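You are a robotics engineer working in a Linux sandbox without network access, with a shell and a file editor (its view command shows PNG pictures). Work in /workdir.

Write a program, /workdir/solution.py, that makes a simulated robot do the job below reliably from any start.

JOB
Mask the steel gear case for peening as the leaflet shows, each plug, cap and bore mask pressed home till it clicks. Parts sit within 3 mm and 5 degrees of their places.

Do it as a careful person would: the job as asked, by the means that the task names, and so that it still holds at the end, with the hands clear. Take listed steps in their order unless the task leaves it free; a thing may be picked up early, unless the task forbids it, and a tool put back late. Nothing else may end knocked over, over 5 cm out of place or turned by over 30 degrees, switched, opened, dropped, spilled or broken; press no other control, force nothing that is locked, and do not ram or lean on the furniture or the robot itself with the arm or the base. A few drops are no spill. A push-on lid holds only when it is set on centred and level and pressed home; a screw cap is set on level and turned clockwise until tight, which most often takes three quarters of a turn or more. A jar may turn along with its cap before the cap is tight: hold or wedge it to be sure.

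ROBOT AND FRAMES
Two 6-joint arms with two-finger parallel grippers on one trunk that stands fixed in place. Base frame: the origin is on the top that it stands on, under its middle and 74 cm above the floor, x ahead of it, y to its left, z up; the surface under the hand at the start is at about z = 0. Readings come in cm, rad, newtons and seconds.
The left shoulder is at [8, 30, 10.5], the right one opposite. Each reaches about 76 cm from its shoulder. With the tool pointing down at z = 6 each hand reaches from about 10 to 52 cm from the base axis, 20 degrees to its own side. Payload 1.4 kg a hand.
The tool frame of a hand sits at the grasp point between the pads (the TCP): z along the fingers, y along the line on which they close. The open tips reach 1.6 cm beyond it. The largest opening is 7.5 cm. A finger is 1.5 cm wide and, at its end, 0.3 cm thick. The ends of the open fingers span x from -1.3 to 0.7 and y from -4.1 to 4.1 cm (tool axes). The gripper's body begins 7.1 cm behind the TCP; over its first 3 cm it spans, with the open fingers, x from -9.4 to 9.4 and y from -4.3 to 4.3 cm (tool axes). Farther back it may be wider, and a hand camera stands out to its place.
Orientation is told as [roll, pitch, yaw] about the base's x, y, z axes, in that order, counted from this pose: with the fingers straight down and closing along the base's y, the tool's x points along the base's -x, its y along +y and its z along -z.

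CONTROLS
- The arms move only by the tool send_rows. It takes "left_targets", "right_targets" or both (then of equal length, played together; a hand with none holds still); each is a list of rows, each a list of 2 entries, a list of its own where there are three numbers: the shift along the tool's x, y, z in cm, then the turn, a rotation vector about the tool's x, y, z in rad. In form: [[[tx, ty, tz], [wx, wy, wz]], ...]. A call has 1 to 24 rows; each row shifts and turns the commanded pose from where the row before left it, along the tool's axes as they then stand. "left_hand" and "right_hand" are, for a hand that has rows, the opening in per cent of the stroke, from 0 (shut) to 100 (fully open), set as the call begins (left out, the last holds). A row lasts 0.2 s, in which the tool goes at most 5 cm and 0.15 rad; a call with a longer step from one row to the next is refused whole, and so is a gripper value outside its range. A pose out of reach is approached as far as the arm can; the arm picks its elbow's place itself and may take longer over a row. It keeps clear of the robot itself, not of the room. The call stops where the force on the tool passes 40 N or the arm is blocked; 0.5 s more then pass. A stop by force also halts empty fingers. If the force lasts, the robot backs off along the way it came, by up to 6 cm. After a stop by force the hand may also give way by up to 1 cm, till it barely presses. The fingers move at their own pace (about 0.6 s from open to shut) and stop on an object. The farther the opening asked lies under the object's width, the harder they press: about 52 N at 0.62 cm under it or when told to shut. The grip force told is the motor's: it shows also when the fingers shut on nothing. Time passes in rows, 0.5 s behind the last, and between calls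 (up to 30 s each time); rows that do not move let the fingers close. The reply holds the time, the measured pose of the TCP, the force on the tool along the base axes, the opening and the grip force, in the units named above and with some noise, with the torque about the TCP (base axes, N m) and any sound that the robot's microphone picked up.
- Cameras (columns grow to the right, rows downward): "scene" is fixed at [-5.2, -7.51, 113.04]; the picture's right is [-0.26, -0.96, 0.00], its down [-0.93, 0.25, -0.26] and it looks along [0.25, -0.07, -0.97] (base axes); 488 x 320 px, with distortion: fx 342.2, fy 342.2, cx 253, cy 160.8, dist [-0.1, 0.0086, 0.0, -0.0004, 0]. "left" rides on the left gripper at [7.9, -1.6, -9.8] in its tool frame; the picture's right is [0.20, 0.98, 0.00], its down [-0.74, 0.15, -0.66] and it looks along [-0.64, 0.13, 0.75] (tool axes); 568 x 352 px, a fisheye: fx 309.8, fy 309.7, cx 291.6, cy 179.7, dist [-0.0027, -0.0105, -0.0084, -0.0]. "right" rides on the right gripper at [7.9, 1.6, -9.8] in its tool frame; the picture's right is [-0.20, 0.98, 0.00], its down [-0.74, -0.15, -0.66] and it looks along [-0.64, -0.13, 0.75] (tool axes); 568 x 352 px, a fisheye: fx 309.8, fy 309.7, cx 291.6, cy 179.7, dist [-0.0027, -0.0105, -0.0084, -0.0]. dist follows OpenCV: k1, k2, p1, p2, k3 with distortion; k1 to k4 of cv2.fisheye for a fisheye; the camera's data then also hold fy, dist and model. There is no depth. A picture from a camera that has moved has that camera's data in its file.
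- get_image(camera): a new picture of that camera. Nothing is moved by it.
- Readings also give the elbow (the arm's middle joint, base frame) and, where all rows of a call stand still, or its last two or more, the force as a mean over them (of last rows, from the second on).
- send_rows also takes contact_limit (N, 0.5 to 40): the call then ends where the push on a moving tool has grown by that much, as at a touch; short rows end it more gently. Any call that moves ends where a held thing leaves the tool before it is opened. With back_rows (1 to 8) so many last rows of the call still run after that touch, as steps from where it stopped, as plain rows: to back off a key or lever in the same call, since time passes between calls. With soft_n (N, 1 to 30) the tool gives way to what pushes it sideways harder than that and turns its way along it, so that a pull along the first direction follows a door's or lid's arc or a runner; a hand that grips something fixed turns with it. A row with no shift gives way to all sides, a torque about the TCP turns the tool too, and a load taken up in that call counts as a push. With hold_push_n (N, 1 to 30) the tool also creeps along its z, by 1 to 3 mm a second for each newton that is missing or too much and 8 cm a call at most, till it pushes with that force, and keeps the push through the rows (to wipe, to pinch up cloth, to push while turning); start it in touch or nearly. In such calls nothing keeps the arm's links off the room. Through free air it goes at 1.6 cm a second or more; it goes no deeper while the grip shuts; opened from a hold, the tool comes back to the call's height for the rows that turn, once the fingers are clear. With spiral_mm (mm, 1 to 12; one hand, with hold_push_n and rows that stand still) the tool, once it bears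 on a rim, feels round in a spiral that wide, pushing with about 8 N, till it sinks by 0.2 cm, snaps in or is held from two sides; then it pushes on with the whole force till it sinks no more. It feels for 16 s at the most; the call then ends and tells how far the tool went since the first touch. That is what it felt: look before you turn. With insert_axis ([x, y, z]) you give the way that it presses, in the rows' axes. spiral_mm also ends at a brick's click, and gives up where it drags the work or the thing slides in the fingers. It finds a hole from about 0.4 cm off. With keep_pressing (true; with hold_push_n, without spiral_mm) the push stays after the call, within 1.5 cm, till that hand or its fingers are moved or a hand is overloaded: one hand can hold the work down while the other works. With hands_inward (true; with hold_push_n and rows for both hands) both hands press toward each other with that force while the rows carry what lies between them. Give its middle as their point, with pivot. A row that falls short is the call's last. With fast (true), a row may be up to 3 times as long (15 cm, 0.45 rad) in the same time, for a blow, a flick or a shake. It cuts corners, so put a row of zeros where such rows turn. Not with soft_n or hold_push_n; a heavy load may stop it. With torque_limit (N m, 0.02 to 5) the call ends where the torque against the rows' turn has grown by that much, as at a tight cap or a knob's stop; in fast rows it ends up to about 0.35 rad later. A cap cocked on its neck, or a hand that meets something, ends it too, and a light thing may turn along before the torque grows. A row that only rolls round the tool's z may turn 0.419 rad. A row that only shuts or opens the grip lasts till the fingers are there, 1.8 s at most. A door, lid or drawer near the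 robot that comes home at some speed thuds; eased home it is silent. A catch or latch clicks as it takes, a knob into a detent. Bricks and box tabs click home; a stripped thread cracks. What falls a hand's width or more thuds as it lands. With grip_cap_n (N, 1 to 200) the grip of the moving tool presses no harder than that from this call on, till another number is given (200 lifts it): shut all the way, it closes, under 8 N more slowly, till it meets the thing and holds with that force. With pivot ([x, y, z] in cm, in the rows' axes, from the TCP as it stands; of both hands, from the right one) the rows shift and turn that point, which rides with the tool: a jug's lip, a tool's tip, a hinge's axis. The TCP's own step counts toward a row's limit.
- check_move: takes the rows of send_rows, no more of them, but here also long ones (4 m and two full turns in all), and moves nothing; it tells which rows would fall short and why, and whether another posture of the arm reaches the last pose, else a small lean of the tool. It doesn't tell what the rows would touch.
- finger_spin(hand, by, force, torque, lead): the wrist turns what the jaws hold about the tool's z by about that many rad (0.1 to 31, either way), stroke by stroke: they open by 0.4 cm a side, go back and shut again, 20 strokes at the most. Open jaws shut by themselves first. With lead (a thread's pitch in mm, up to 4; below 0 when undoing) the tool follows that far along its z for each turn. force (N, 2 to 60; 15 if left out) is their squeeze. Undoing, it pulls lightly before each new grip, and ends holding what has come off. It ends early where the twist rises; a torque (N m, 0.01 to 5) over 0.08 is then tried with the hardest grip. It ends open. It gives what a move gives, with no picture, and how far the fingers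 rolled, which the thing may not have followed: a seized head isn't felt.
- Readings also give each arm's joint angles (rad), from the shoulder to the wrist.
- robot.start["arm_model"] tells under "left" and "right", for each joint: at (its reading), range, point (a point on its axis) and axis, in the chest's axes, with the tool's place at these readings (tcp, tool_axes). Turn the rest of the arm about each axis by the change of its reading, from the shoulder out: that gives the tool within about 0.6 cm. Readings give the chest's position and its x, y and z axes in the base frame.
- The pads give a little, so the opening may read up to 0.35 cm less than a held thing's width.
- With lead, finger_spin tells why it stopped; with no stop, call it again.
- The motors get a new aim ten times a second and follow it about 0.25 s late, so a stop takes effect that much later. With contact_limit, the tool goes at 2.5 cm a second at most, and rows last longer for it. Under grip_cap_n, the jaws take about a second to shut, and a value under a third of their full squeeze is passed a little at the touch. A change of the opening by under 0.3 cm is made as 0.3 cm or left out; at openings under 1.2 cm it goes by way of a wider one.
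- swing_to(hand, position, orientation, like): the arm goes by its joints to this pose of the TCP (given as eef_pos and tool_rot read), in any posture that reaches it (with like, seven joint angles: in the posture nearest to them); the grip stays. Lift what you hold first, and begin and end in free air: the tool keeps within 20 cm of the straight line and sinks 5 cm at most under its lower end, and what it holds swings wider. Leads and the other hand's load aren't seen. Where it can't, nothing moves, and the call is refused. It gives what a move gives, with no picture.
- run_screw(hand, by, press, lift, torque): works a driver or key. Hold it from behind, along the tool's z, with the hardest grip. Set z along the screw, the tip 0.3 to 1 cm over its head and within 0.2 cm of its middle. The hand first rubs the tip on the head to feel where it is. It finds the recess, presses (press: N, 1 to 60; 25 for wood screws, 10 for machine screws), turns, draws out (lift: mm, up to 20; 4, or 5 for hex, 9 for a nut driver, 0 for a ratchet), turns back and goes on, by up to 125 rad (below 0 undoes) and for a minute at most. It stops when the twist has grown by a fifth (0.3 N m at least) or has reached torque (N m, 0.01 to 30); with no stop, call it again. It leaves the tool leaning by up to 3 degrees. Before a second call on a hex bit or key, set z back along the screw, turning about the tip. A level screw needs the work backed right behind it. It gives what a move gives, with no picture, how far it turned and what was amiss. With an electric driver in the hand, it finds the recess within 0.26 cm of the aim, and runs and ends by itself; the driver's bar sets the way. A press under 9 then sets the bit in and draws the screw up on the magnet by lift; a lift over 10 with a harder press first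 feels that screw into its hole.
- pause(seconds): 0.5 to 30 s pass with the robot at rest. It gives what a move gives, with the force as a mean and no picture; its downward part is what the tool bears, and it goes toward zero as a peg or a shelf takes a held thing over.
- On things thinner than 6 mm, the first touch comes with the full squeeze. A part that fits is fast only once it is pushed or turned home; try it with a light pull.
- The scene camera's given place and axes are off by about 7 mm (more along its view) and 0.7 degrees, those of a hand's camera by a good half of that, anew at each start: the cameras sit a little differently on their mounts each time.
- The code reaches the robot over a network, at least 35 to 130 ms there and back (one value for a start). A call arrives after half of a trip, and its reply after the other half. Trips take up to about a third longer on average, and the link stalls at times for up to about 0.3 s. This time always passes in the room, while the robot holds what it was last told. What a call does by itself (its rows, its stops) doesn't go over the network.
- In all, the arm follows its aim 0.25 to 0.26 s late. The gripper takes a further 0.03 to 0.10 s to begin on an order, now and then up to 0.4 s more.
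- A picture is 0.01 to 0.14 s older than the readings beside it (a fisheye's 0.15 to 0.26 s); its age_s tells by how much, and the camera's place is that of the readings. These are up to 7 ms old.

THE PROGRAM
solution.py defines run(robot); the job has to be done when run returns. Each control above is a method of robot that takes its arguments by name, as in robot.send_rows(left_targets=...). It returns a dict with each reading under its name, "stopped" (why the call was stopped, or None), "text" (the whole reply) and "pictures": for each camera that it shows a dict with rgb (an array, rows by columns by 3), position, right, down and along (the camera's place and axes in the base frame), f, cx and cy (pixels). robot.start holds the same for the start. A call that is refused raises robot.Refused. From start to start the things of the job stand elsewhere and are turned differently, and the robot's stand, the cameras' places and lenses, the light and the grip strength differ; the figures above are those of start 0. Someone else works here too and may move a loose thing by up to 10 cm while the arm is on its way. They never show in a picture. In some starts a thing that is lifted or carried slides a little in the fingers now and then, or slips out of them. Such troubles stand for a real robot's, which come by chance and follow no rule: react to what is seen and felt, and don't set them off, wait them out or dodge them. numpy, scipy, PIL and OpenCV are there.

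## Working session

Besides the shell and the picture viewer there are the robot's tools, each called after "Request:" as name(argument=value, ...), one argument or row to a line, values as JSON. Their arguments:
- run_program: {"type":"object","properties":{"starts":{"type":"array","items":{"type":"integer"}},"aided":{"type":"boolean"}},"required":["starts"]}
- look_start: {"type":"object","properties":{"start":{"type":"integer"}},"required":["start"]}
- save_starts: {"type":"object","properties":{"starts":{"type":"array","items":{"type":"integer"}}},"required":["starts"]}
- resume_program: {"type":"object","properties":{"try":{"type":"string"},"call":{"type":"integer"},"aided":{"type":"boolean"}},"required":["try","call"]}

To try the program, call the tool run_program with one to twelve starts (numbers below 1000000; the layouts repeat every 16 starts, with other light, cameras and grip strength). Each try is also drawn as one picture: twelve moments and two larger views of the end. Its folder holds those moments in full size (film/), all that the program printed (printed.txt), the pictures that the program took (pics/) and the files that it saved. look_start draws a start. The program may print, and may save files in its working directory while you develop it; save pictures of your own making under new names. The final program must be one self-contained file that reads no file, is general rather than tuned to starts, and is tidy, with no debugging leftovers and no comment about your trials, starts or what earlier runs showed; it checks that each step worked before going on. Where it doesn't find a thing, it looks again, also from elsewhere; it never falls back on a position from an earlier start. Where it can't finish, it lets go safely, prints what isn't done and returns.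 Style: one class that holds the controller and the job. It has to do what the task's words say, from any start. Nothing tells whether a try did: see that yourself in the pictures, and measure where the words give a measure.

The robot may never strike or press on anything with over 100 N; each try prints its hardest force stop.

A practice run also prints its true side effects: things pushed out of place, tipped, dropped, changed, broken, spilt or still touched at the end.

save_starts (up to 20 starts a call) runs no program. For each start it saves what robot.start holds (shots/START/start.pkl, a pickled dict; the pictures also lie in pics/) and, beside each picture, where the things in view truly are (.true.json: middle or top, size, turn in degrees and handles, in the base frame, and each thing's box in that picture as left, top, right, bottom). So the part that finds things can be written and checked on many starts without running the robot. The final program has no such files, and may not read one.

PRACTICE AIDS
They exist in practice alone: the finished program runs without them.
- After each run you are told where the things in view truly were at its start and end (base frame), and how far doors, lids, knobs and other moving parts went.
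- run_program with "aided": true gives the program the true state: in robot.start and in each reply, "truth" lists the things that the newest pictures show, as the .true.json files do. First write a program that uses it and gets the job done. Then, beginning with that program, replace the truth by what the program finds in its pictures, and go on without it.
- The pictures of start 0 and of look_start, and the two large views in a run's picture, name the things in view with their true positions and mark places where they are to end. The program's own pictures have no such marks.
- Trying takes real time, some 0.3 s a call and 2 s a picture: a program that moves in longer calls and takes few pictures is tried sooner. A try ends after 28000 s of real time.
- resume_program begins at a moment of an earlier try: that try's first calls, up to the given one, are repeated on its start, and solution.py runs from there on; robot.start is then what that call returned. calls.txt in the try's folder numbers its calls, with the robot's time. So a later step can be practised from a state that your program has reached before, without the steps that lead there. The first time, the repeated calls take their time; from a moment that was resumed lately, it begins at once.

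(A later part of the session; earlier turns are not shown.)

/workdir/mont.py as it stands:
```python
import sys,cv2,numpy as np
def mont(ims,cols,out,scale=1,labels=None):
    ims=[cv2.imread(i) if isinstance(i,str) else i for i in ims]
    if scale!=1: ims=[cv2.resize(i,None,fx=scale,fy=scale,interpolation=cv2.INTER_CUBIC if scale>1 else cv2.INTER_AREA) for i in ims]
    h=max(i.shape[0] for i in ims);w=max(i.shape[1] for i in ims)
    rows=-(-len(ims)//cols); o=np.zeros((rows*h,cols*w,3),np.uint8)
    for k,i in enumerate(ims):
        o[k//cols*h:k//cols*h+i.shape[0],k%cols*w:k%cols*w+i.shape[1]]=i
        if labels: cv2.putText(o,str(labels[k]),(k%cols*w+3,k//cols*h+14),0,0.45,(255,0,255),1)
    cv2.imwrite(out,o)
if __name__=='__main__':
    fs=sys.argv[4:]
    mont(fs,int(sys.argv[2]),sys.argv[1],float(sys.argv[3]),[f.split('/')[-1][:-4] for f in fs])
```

View /workdir/tmp/w.png

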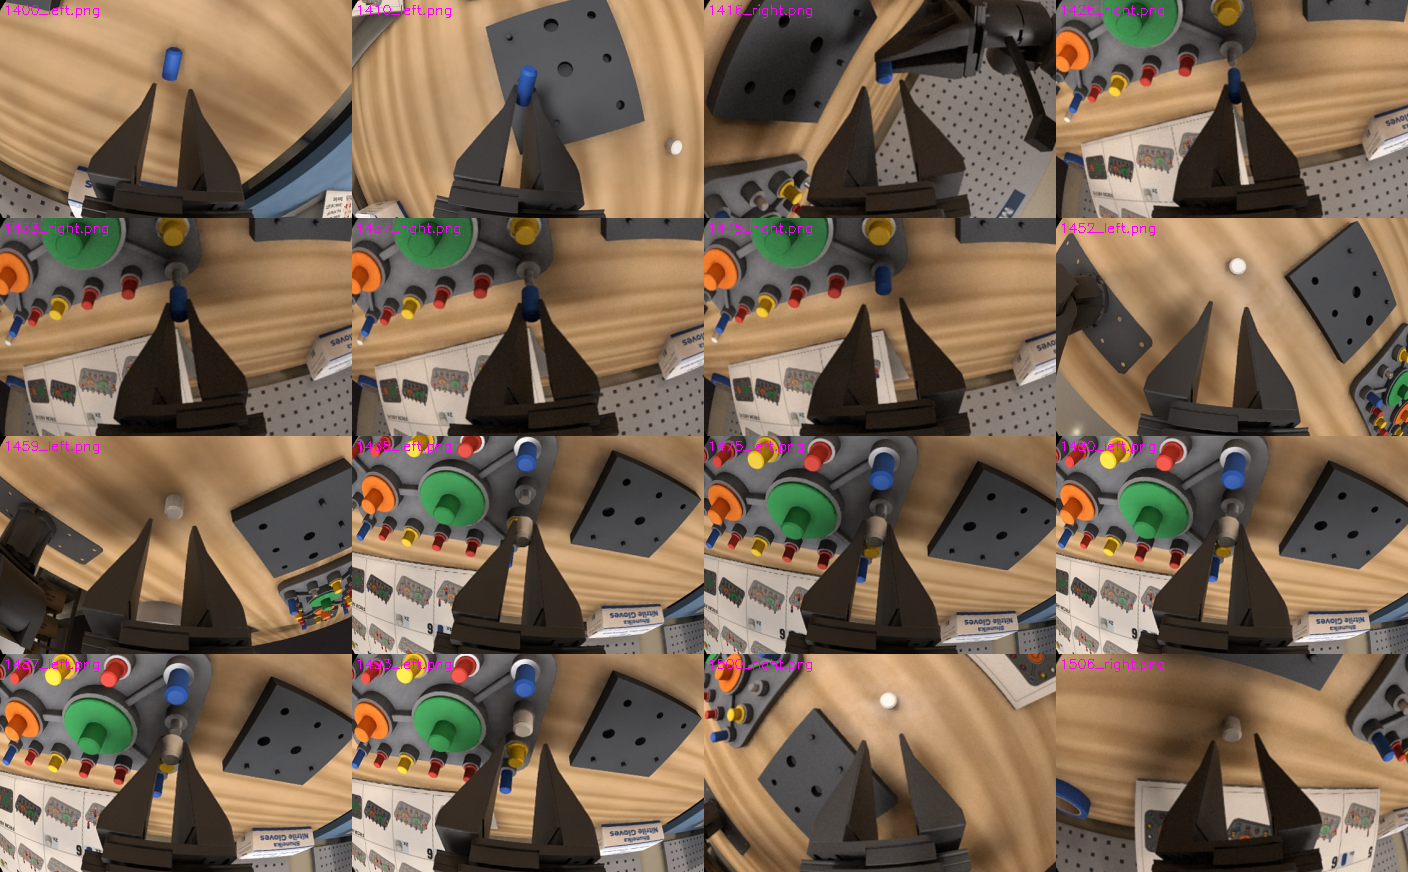

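Request:
run_program(
  starts=[80,83,85,87,90,91,92,93],
)

```text
start 80: the program ran to its end; ended at 2291 s after 1682 calls; force stops 0; side effects: none; picture: runs/025_start80/film.png
truly, at the start (base frame, cm): large bore mask middle [20.2, 15.2, 1.7], turned 52.0 degrees; small bore mask middle [19.4, -69.8, 1.7], turned 122.0 degrees; red masking plug middle [29.0, 7.9, 0.7], turned -28.0 degrees; red masking plug middle [34.7, -70.1, 0.7], turned -59.0 degrees; red masking plug middle [29.1, -68.5, 0.7], turned 136.0 degrees; red masking plug middle [6.7, -47.2, 0.7], turned -110.0 degrees; yellow masking plug middle [42.0, 9.7, 1.0], turned 150.0 degrees; yellow masking plug middle [48.5, -5.5, 1.0], turned -69.0 degrees; yellow masking plug middle [49.6, -62.6, 1.0], turned 26.0 degrees; yellow masking plug middle [46.0, -55.3, 1.0], turned -66.0 degrees; blue masking cap middle [37.5, -1.1, 2.3], turned 14.0 degrees; blue masking cap middle [39.4, 15.1, 0.7], turned 53.0 degrees; blue masking cap middle [25.7, -60.0, 0.7], turned -14.0 degrees; blue masking cap middle [17.9, -29.1, 0.7], turned 133.0 degrees; white masking cap middle [31.2, 22.2, 0.9], turned 157.0 degrees; white masking cap middle [33.2, -61.8, 0.9], turned -83.0 degrees
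truly, at the end (base frame, cm): large bore mask middle [32.5, -21.5, 3.8], turned -59.0 degrees; small bore mask middle [32.5, -31.4, 3.8], turned -79.0 degrees; red masking plug middle [38.9, -32.6, 3.4], turned -12.0 degrees; red masking plug middle [38.9, -19.4, 3.4], turned -7.0 degrees; red masking plug middle [26.1, -32.6, 3.4], turned 74.0 degrees; red masking plug middle [38.9, -23.8, 3.4], turned -17.0 degrees; red masking plug middle [26.1, -19.4, 3.4], turned -56.0 degrees; red masking plug middle [26.1, -28.2, 3.4], turned -77.0 degrees; yellow masking plug middle [26.1, -23.8, 3.4], turned 75.0 degrees; yellow masking plug middle [30.4, -37.6, 3.4], turned 75.0 degrees; yellow masking plug middle [38.9, -28.2, 3.4], turned -105.0 degrees; yellow masking plug middle [34.6, -14.4, 3.4], turned 76.0 degrees; blue masking cap middle [26.1, -15.0, 4.3], turned -67.0 degrees; blue masking cap middle [38.9, -37.0, 4.3], turned 155.0 degrees; blue masking cap middle [26.1, -37.0, 4.3], turned 111.0 degrees; blue masking cap middle [38.9, -15.0, 4.3], turned 104.0 degrees
Trouble: the right camera does not make out the red plug in the other hand.
Trouble: lost sight of a red plug.
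Trouble: the white cap does not go into its seat.
The case is masked.

start 83: the program ran to its end; ended at 1992 s after 1571 calls; force stops 5, the hardest at 41 N; side effects: none; picture: runs/025_start83/film.png
truly, at the start (base frame, cm): large bore mask middle [24.5, 15.0, 1.7], turned -6.0 degrees; small bore mask middle [38.5, -44.6, 1.7], turned -90.0 degrees; red masking plug middle [45.4, 8.3, 0.7], turned 92.0 degrees; red masking plug middle [42.5, 19.2, 0.7], turned 21.0 degrees; red masking plug middle [27.8, -64.4, 0.7], turned -84.0 degrees; red masking plug middle [34.7, -50.8, 0.7], turned 151.0 degrees; red masking plug middle [45.5, -51.9, 0.7], turned 142.0 degrees; yellow masking plug middle [43.3, -8.6, 1.0], turned 133.0 degrees; yellow masking plug middle [26.7, 23.0, 1.0], turned -160.0 degrees; yellow masking plug middle [46.6, -65.3, 1.0], turned -9.0 degrees; blue masking cap middle [35.2, -9.2, 0.6], turned 179.0 degrees; blue masking cap middle [43.3, 0.9, 0.7], turned -13.0 degrees; blue masking cap middle [16.7, -52.3, 0.6], turned 175.0 degrees; blue masking cap middle [44.3, -24.0, 0.7], turned -141.0 degrees; white masking cap middle [20.4, -63.4, 0.7], turned 157.0 degrees; steel gear case middle [32.5, -26.0, 2.5], turned -90.0 degrees
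truly, at the end (base frame, cm): large bore mask middle [32.5, -21.5, 3.8], turned -116.0 degrees; small bore mask middle [32.5, -31.4, 3.8], turned 28.0 degrees; red masking plug middle [38.9, -32.6, 3.4], turned 132.0 degrees; red masking plug middle [26.1, -19.4, 3.4], turned 76.0 degrees; red masking plug middle [26.1, -32.6, 3.4], turned -75.0 degrees; red masking plug middle [26.1, -28.2, 3.4], turned 74.0 degrees; red masking plug middle [38.9, -23.8, 3.4], turned 74.0 degrees; red masking plug middle [38.9, -19.4, 3.4], turned -6.0 degrees; yellow masking plug middle [38.9, -28.2, 3.4], turned 75.0 degrees; yellow masking plug middle [34.6, -14.4, 3.4], turned 90.0 degrees; yellow masking plug middle [26.1, -23.8, 3.4], turned 75.0 degrees; yellow masking plug middle [30.4, -37.6, 3.4], turned 74.0 degrees; blue masking cap middle [26.1, -37.0, 4.3], turned -114.0 degrees; blue masking cap middle [26.1, -15.0, 4.3], turned 22.0 degrees; blue masking cap middle [38.9, -37.0, 4.3], turned 8.0 degrees; blue masking cap middle [38.9, -15.0, 4.3], turned 52.0 degrees
Trouble: the fingers do not get down to a large bore mask.
Trouble: the red plug does not lie in the fingers as it should.
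Trouble: lost sight of a white cap.
Trouble: no white cap where one seemed to be.
The case is masked.

start 85: the program ran to its end; ended at 1663 s after 1327 calls; force stops 0; side effects: none; picture: runs/025_start85/film.png
truly, at the start (base frame, cm): large bore mask middle [31.5, 15.4, 1.7], turned 94.0 degrees; small bore mask middle [35.0, -75.9, 1.7], turned -180.0 degrees; red masking plug middle [41.1, 9.3, 0.7], turned -76.0 degrees; red masking plug middle [10.4, 7.6, 0.7], turned -175.0 degrees; red masking plug middle [14.7, 13.4, 0.7], turned -179.0 degrees; red masking plug middle [16.0, -55.9, 0.7], turned 126.0 degrees; red masking plug middle [45.9, -48.3, 0.7], turned -57.0 degrees; red masking plug middle [12.1, -43.7, 0.7], turned 68.0 degrees; yellow masking plug middle [39.6, -8.5, 1.0], turned -84.0 degrees; yellow masking plug middle [11.8, -7.7, 1.0], turned 126.0 degrees; yellow masking plug middle [45.3, -38.0, 1.0], turned -36.0 degrees; yellow masking plug middle [28.6, -61.4, 1.0], turned -101.0 degrees; blue masking cap middle [37.9, -0.5, 0.6], turned -50.0 degrees; blue masking cap middle [28.1, 22.7, 0.7], turned -47.0 degrees; blue masking cap middle [26.2, -67.1, 0.7], turned 0.0 degrees; blue masking cap middle [31.9, -45.4, 2.2], turned 57.0 degrees
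truly, at the end (base frame, cm): large bore mask middle [32.5, -21.5, 3.8], turned -5.0 degrees; small bore mask middle [32.5, -31.4, 3.8], turned -118.0 degrees; red masking plug middle [26.1, -32.6, 3.4], turned 11.0 degrees; red masking plug middle [38.9, -23.8, 3.4], turned 105.0 degrees; red masking plug middle [26.1, -28.2, 3.4], turned 76.0 degrees; red masking plug middle [38.9, -32.6, 3.4], turned -75.0 degrees; red masking plug middle [38.9, -19.4, 3.4], turned 4.0 degrees; red masking plug middle [26.1, -19.4, 3.4], turned -105.0 degrees; yellow masking plug middle [26.1, -23.8, 3.4], turned 75.0 degrees; yellow masking plug middle [34.6, -14.4, 3.4], turned -106.0 degrees; yellow masking plug middle [38.9, -28.2, 3.4], turned 75.0 degrees; yellow masking plug middle [30.4, -37.6, 3.4], turned 74.0 degrees; blue masking cap middle [38.9, -15.0, 4.3], turned -126.0 degrees; blue masking cap middle [38.9, -37.0, 4.3], turned 81.0 degrees; blue masking cap middle [26.1, -37.0, 4.3], turned 111.0 degrees; blue masking cap middle [26.1, -15.0, 4.3], turned -62.0 degrees
The case is masked.

start 87: the program ran to its end; ended at 2177 s after 1687 calls; force stops 3, the hardest at 42 N; side effects: none; picture: runs/025_start87/film.png
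truly, at the start (base frame, cm): large bore mask middle [39.4, 21.6, 1.7], turned 128.0 degrees; small bore mask middle [44.5, -65.4, 1.7], turned 80.0 degrees; red masking plug middle [47.5, 3.0, 0.7], turned 145.0 degrees; red masking plug middle [18.2, -29.6, 0.7], turned 25.0 degrees; red masking plug middle [42.4, -60.0, 0.7], turned -117.0 degrees; red masking plug middle [45.7, -53.2, 0.7], turned -49.0 degrees; red masking plug middle [46.6, -43.4, 0.7], turned -7.0 degrees; yellow masking plug middle [13.7, -17.3, 1.0], turned -26.0 degrees; yellow masking plug middle [48.1, -16.7, 1.0], turned 164.0 degrees; yellow masking plug middle [18.2, -41.7, 1.0], turned 29.0 degrees; yellow masking plug middle [37.2, -69.6, 1.0], turned -118.0 degrees; blue masking cap middle [27.6, -9.9, 0.7], turned 85.0 degrees; blue masking cap middle [18.2, 4.4, 0.7], turned 4.0 degrees; blue masking cap middle [26.7, -57.1, 2.3], turned 170.0 degrees; blue masking cap middle [40.1, -43.4, 0.7], turned -169.0 degrees; white masking cap middle [18.0, -19.3, 0.9], turned 166.0 degrees
truly, at the end (base frame, cm): large bore mask middle [32.5, -21.5, 3.8], turned 108.0 degrees; small bore mask middle [32.5, -31.4, 3.8], turned 139.0 degrees; red masking plug middle [38.9, -32.6, 3.4], turned -24.0 degrees; red masking plug middle [26.1, -19.4, 3.4], turned -134.0 degrees; red masking plug middle [38.9, -23.8, 3.4], turned 136.0 degrees; red masking plug middle [26.1, -28.2, 3.4], turned 72.0 degrees; red masking plug middle [26.1, -32.6, 3.4], turned -103.0 degrees; red masking plug middle [38.9, -19.4, 3.4], turned -135.0 degrees; yellow masking plug middle [26.1, -23.8, 3.4], turned 76.0 degrees; yellow masking plug middle [38.9, -28.2, 3.4], turned 74.0 degrees; yellow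 masking plug middle [34.6, -14.4, 3.4], turned -105.0 degrees; yellow masking plug middle [30.4, -37.6, 3.4], turned 74.0 degrees; blue masking cap middle [26.1, -37.0, 4.3], turned 106.0 degrees; blue masking cap middle [38.9, -37.0, 4.3], turned 141.0 degrees; blue masking cap middle [26.1, -15.0, 4.3], turned 160.0 degrees; white masking cap middle [34.6, -37.6, 3.9], turned 88.0 degrees
Trouble: the right arm did not get through: stopped (right hand): the held thing left the tool; the commanded pose is now the measured one.
Trouble: the red plug slipped out of the right hand.
Trouble: the red plug does not go into its seat.
Trouble: no red plug where one seemed to be.
Trouble: the blue cap slipped out of the left hand.
Trouble: lost sight of a blue cap.
The case is masked.

start 90: the program ran to its end; ended at 1731 s after 1228 calls; force stops 0; side effects: none; picture: runs/025_start90/film.png
truly, at the start (base frame, cm): large bore mask middle [35.0, 49.8, 1.7], turned 68.0 degrees; small bore mask middle [7.7, -9.5, 1.7], turned -92.0 degrees; red masking plug middle [41.6, 23.9, 0.7], turned 118.0 degrees; red masking plug middle [18.8, 19.7, 0.7], turned 176.0 degrees; red masking plug middle [50.1, 29.3, 0.7], turned -133.0 degrees; red masking plug middle [43.8, -17.0, 0.7], turned -76.0 degrees; red masking plug middle [39.0, -30.6, 0.7], turned -154.0 degrees; red masking plug middle [19.4, 10.0, 0.7], turned 159.0 degrees; yellow masking plug middle [31.4, 40.4, 1.0], turned -138.0 degrees; yellow masking plug middle [13.3, 8.3, 1.0], turned -149.0 degrees; yellow masking plug middle [14.2, -23.4, 1.0], turned -79.0 degrees; yellow masking plug middle [43.7, -27.1, 1.0], turned 130.0 degrees; blue masking cap middle [42.7, 32.5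, 0.7], turned -171.0 degrees; blue masking cap middle [22.8, 31.2, 0.7], turned -50.0 degrees; blue masking cap middle [30.2, -34.1, 0.7], turned 31.0 degrees; blue masking cap middle [34.3, -35.8, 0.7], turned -165.0 degrees
truly, at the end (base frame, cm): large bore mask middle [32.5, 8.5, 3.8], turned 117.0 degrees; small bore mask middle [32.5, -1.4, 3.8], turned -133.0 degrees; red masking plug middle [38.9, 6.2, 3.4], turned 93.0 degrees; red masking plug middle [26.1, -2.6, 3.4], turned 75.0 degrees; red masking plug middle [38.9, -2.6, 3.4], turned 106.0 degrees; red masking plug middle [38.9, 10.6, 3.4], turned -62.0 degrees; red masking plug middle [26.1, 10.6, 3.4], turned -88.0 degrees; red masking plug middle [26.1, 1.8, 3.4], turned 77.0 degrees; yellow masking plug middle [26.1, 6.2, 3.4], turned 92.0 degrees; yellow masking plug middle [38.9, 1.8, 3.4], turned 86.0 degrees; yellow masking plug middle [34.6, 15.6, 3.4], turned -152.0 degrees; yellow masking plug middle [30.4, -7.6, 3.4], turned -125.0 degrees; blue masking cap middle [38.9, 15.0, 4.3], turned -158.0 degrees; blue masking cap middle [38.9, -7.0, 4.3], turned 161.0 degrees; blue masking cap middle [26.1, 15.0, 4.3], turned -65.0 degrees; blue masking cap middle [26.1, -7.0, 4.3], turned 21.0 degrees
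Trouble: the red plug does not lie in the fingers as it should.
The case is masked.

start 91: the program ran to its end; ended at 1815 s after 1362 calls; force stops 0; side effects: none; picture: runs/025_start91/film.png
truly, at the start (base frame, cm): large bore mask middle [11.3, 48.0, 1.7], turned -39.0 degrees; small bore mask middle [11.1, -12.7, 1.7], turned 114.0 degrees; red masking plug middle [43.9, 24.5, 0.7], turned 28.0 degrees; red masking plug middle [29.9, 55.4, 0.7], turned 153.0 degrees; red masking plug middle [16.8, -1.8, 0.7], turned 171.0 degrees; red masking plug middle [44.8, -15.3, 0.7], turned -119.0 degrees; red masking plug middle [49.6, -1.8, 0.7], turned 31.0 degrees; yellow masking plug middle [47.8, 17.7, 1.0], turned 76.0 degrees; yellow masking plug middle [49.0, 43.8, 1.0], turned 122.0 degrees; yellow masking plug middle [12.4, 5.7, 1.0], turned -102.0 degrees; yellow masking plug middle [48.4, 5.5, 1.0], turned 44.0 degrees; blue masking cap middle [17.9, 18.7, 0.7], turned 138.0 degrees; blue masking cap middle [34.3, 31.3, 0.6], turned -89.0 degrees; blue masking cap middle [39.2, -24.8, 0.7], turned -34.0 degrees; blue masking cap middle [37.8, -28.7, 0.7], turned 129.0 degrees; white masking cap middle [40.9, 46.6, 0.9], turned -73.0 degrees
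truly, at the end (base frame, cm): large bore mask middle [32.5, 18.5, 3.8], turned 141.0 degrees; small bore mask middle [32.5, 8.6, 3.8], turned 155.0 degrees; red masking plug middle [38.9, 20.6, 3.4], turned 145.0 degrees; red masking plug middle [38.9, 7.4, 3.4], turned -117.0 degrees; red masking plug middle [26.1, 11.8, 3.4], turned 136.0 degrees; red masking plug middle [26.1, 7.4, 3.4], turned 85.0 degrees; red masking plug middle [26.1, 20.6, 3.4], turned -134.0 degrees; red masking plug middle [38.9, 16.2, 3.4], turned 144.0 degrees; yellow masking plug middle [30.4, 2.4, 3.4], turned 75.0 degrees; yellow masking plug middle [34.6, 25.6, 3.4], turned -177.0 degrees; yellow masking plug middle [38.9, 11.8, 3.4], turned -60.0 degrees; yellow masking plug middle [26.1, 16.2, 3.4], turned -105.0 degrees; blue masking cap middle [38.9, 25.0, 4.3], turned -111.0 degrees; blue masking cap middle [26.1, 3.0, 4.3], turned -11.0 degrees; blue masking cap middle [38.9, 3.0, 4.3], turned -8.0 degrees; blue masking cap middle [26.1, 25.0, 4.3], turned -65.0 degrees
Trouble: lost sight of a yellow plug.
Trouble: the fingers do not get down to a yellow plug.
The case is masked.

start 92: the program ran to its end; ended at 2080 s after 1533 calls; force stops 1, the hardest at 42 N; side effects: none; picture: runs/025_start92/film.png
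truly, at the start (base frame, cm): large bore mask middle [34.2, 26.6, 1.7], turned -39.0 degrees; small bore mask middle [17.0, -24.2, 1.7], turned -15.0 degrees; red masking plug middle [14.1, -17.8, 0.7], turned -102.0 degrees; red masking plug middle [31.8, 16.7, 0.7], turned 47.0 degrees; red masking plug middle [45.0, -5.9, 0.7], turned -78.0 degrees; red masking plug middle [18.8, -11.1, 0.7], turned -21.0 degrees; red masking plug middle [40.8, -65.2, 0.7], turned -82.0 degrees; red masking plug middle [16.1, -46.2, 0.7], turned 168.0 degrees; yellow masking plug middle [43.6, 0.5, 1.0], turned -115.0 degrees; yellow masking plug middle [44.8, -13.3, 1.0], turned -15.0 degrees; yellow masking plug middle [45.0, -18.1, 1.0], turned 159.0 degrees; yellow masking plug middle [44.9, -53.4, 1.0], turned -176.0 degrees; blue masking cap middle [22.2, 8.8, 0.7], turned 176.0 degrees; blue masking cap middle [23.0, 2.2, 0.7], turned -114.0 degrees; blue masking cap middle [30.2, -60.4, 0.7], turned 111.0 degrees; blue masking cap middle [39.9, -47.7, 0.7], turned 40.0 degrees
truly, at the end (base frame, cm): large bore mask middle [32.5, -16.5, 3.8], turned -87.0 degrees; small bore mask middle [32.5, -26.4, 3.8], turned 45.0 degrees; red masking plug middle [26.1, -27.6, 3.4], turned 104.0 degrees; red masking plug middle [38.9, -18.8, 3.4], turned -163.0 degrees; red masking plug middle [26.1, -14.4, 3.4], turned 73.0 degrees; red masking plug middle [38.9, -14.4, 3.4], turned -154.0 degrees; red masking plug middle [38.9, -27.6, 3.4], turned -61.0 degrees; red masking plug middle [26.1, -23.2, 3.4], turned 72.0 degrees; yellow masking plug middle [34.6, -9.4, 3.4], turned -134.0 degrees; yellow masking plug middle [26.1, -18.8, 3.4], turned -104.0 degrees; yellow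 masking plug middle [38.9, -23.2, 3.4], turned 96.0 degrees; yellow masking plug middle [30.4, -32.6, 3.4], turned 74.0 degrees; blue masking cap middle [26.1, -10.0, 4.3], turned -151.0 degrees; blue masking cap middle [38.9, -10.0, 4.3], turned -87.0 degrees; blue masking cap middle [38.9, -32.0, 4.3], turned -118.0 degrees; blue masking cap middle [26.1, -32.0, 4.3], turned -124.0 degrees
Trouble: the fingers do not get down to a red plug.
The case is masked.

start 93: the program ran to its end; ended at 1583 s after 1243 calls; force stops 0; side effects: none; picture: runs/025_start93/film.png
truly, at the start (base frame, cm): large bore mask middle [40.4, 4.2, 1.7], turned -98.0 degrees; small bore mask middle [37.7, -62.5, 1.7], turned 167.0 degrees; red masking plug middle [37.2, 25.5, 0.8], turned 63.0 degrees; red masking plug middle [37.9, 18.6, 0.7], turned -16.0 degrees; red masking plug middle [17.6, -12.3, 0.7], turned 112.0 degrees; red masking plug middle [52.1, -40.4, 0.7], turned -129.0 degrees; red masking plug middle [45.3, -43.2, 0.7], turned 7.0 degrees; red masking plug middle [20.4, -19.8, 0.7], turned -89.0 degrees; yellow masking plug middle [46.3, 16.0, 1.0], turned -55.0 degrees; yellow masking plug middle [31.8, 8.2, 1.0], turned 170.0 degrees; yellow masking plug middle [14.0, -34.2, 1.0], turned -87.0 degrees; yellow masking plug middle [18.1, -40.3, 1.0], turned -138.0 degrees; blue masking cap middle [21.1, 13.7, 2.3], turned -143.0 degrees; blue masking cap middle [28.9, 25.0, 0.7], turned -10.0 degrees; blue masking cap middle [40.0, -54.2, 0.7], turned -103.0 degrees; blue masking cap middle [38.7, -47.0, 0.6], turned -2.0 degrees
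truly, at the end (base frame, cm): large bore mask middle [32.5, -11.5, 3.8], turned -158.0 degrees; small bore mask middle [32.5, -21.4, 3.8], turned -104.0 degrees; red masking plug middle [26.1, -22.6, 3.4], turned 102.0 degrees; red masking plug middle [26.1, -18.2, 3.4], turned 76.0 degrees; red masking plug middle [38.9, -9.4, 3.4], turned 44.0 degrees; red masking plug middle [38.9, -22.6, 3.4], turned 118.0 degrees; red masking plug middle [38.9, -13.8, 3.4], turned 35.0 degrees; red masking plug middle [26.1, -9.4, 3.4], turned 165.0 degrees; yellow masking plug middle [30.4, -27.6, 3.4], turned 76.0 degrees; yellow masking plug middle [26.1, -13.8, 3.4], turned 93.0 degrees; yellow masking plug middle [34.6, -4.4, 3.4], turned 104.0 degrees; yellow masking plug middle [38.9, -18.2, 3.4], turned 155.0 degrees; blue masking cap middle [26.1, -5.0, 4.3], turned 108.0 degrees; blue masking cap middle [38.9, -5.0, 4.3], turned 73.0 degrees; blue masking cap middle [26.1, -27.0, 4.3], turned 53.0 degrees; blue masking cap middle [38.9, -27.0, 4.3], turned 153.0 degrees
The case is masked.
```

```bash
cd /workdir; cat > t61.py <<'E'
import sys,glob,cv2,numpy as np
from mont import mont
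run=sys.argv[1]; ims=[];lab=[]
for s in sys.argv[2:]:
    fs=sorted(glob.glob(f'runs/{run}_start{s}/pics/*.png'),key=lambda f:int(f.split('/')[-1].split('_')[0]))
    ims.append(cv2.imread(fs[-1]));lab.append(s+' '+fs[-1].split('/')[-1])
mont(ims,2,'tmp/w.png',1.15,lab)
E
python3 t61.py 025 80 83 85 87 90 91 92 93; for s in 83 87 92; do echo == $s; grep -i "stop\|force" runs/025_start$s/calls.txt | cut -c1-220 | head; done
```

```text
== 83
== 87
== 92
```

View /workdir/tmp/w.png

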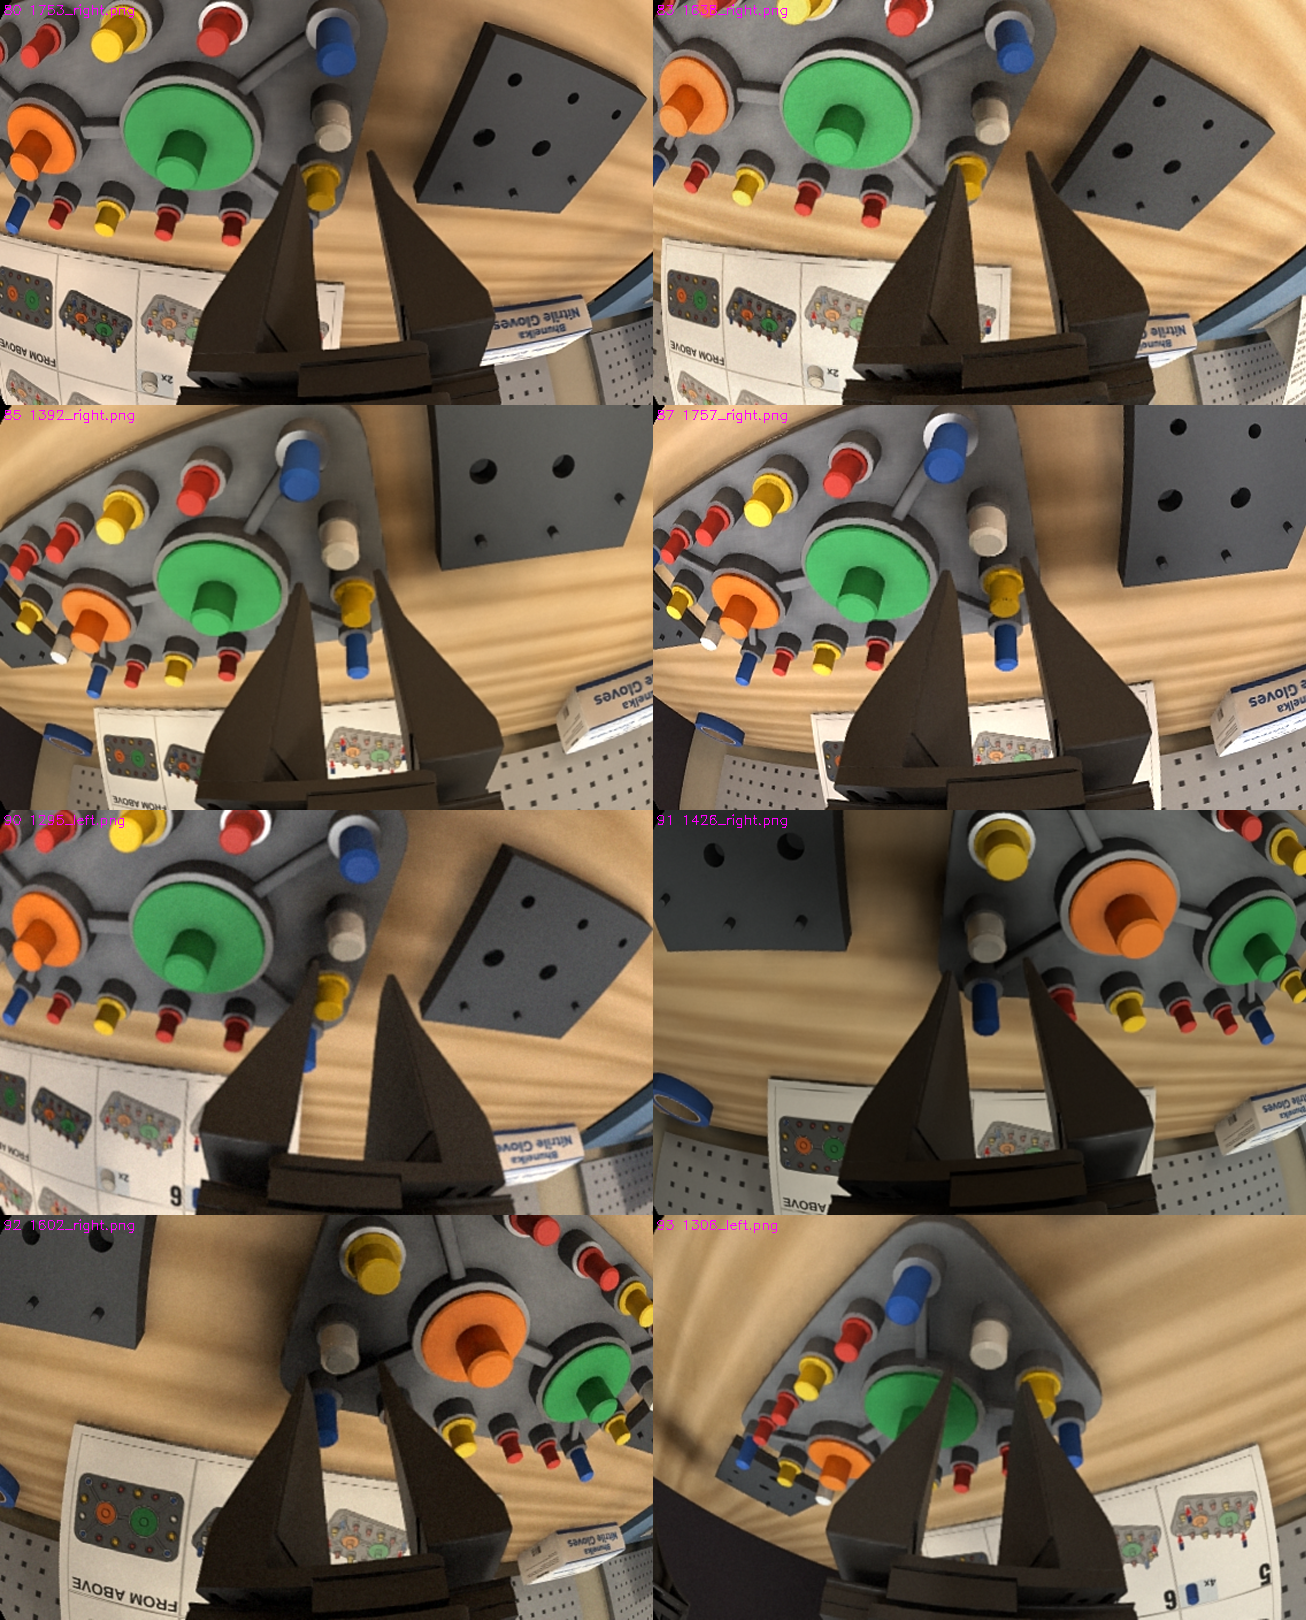

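View /workdir/runs/025_start87/film.png

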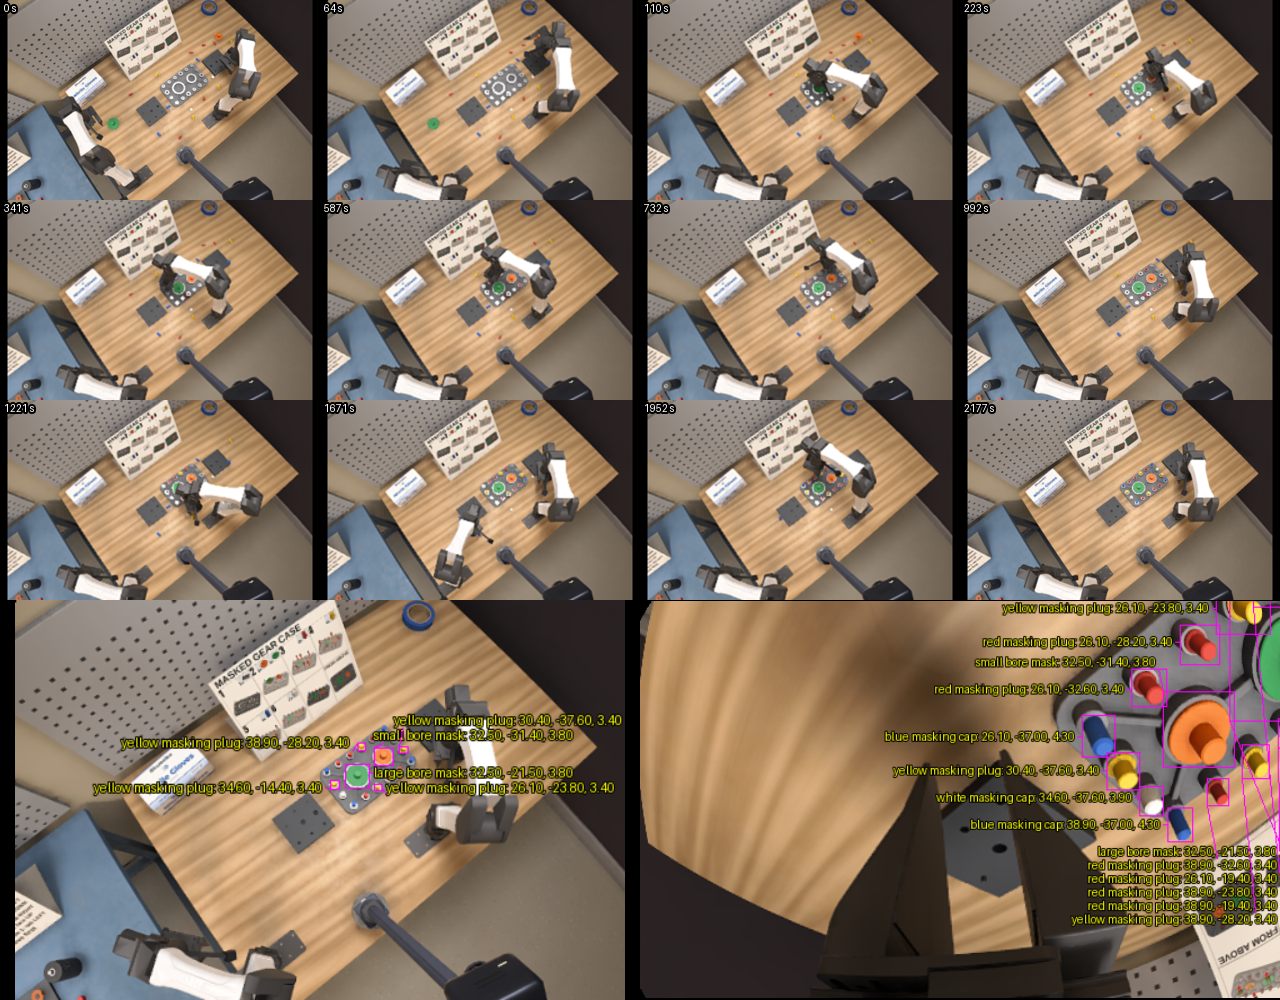

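```bash
cd /workdir; python3 - <<'E'
import cv2
from mont import mont
ims=[];lab=[]
for s in (80,83,90,91,92):
    f=cv2.imread(f'runs/025_start{s}/film.png')
    ims.append(f[600:1000]);lab.append(s)
mont(ims,1,'tmp/w.png',1,lab)
E
```

```text
(no output)
```

View /workdir/tmp/w.png

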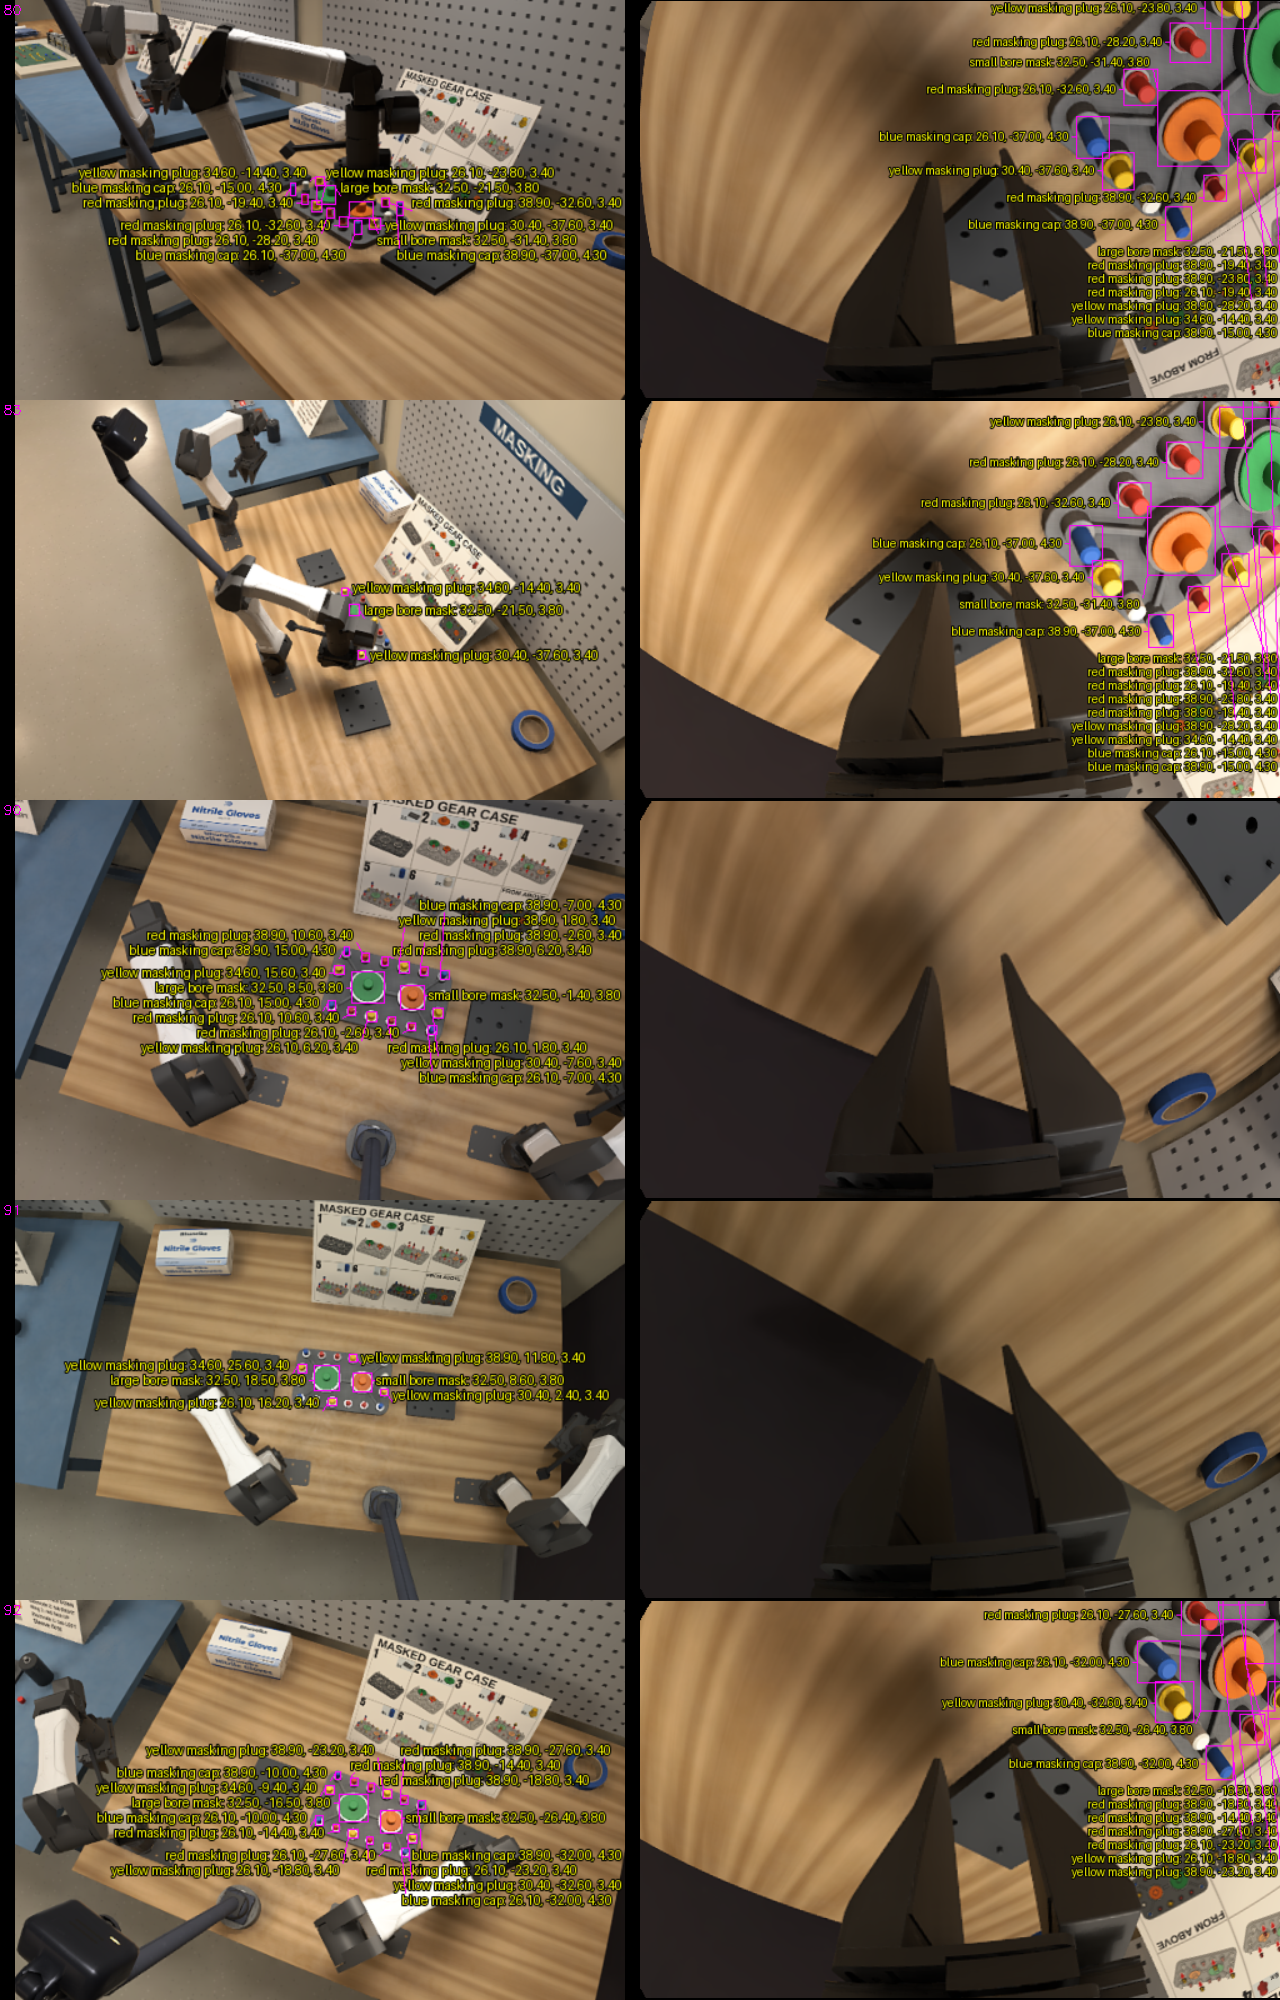

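```bash
cd /workdir; python3 - <<'E'
import glob,cv2
from mont import mont
sel=[];lab=[]
for s in (90,91,92):
    fs=sorted(glob.glob(f'runs/025_start{s}/pics/*.png'),key=lambda f:int(f.split('/')[-1].split('_')[0]))
    for f in fs[-13:-5]: sel.append(f);lab.append(f"{s} "+f.split('/')[-1])
mont(sel,4,'tmp/w.png',0.66,lab)
E
```

```text
(no output)
```

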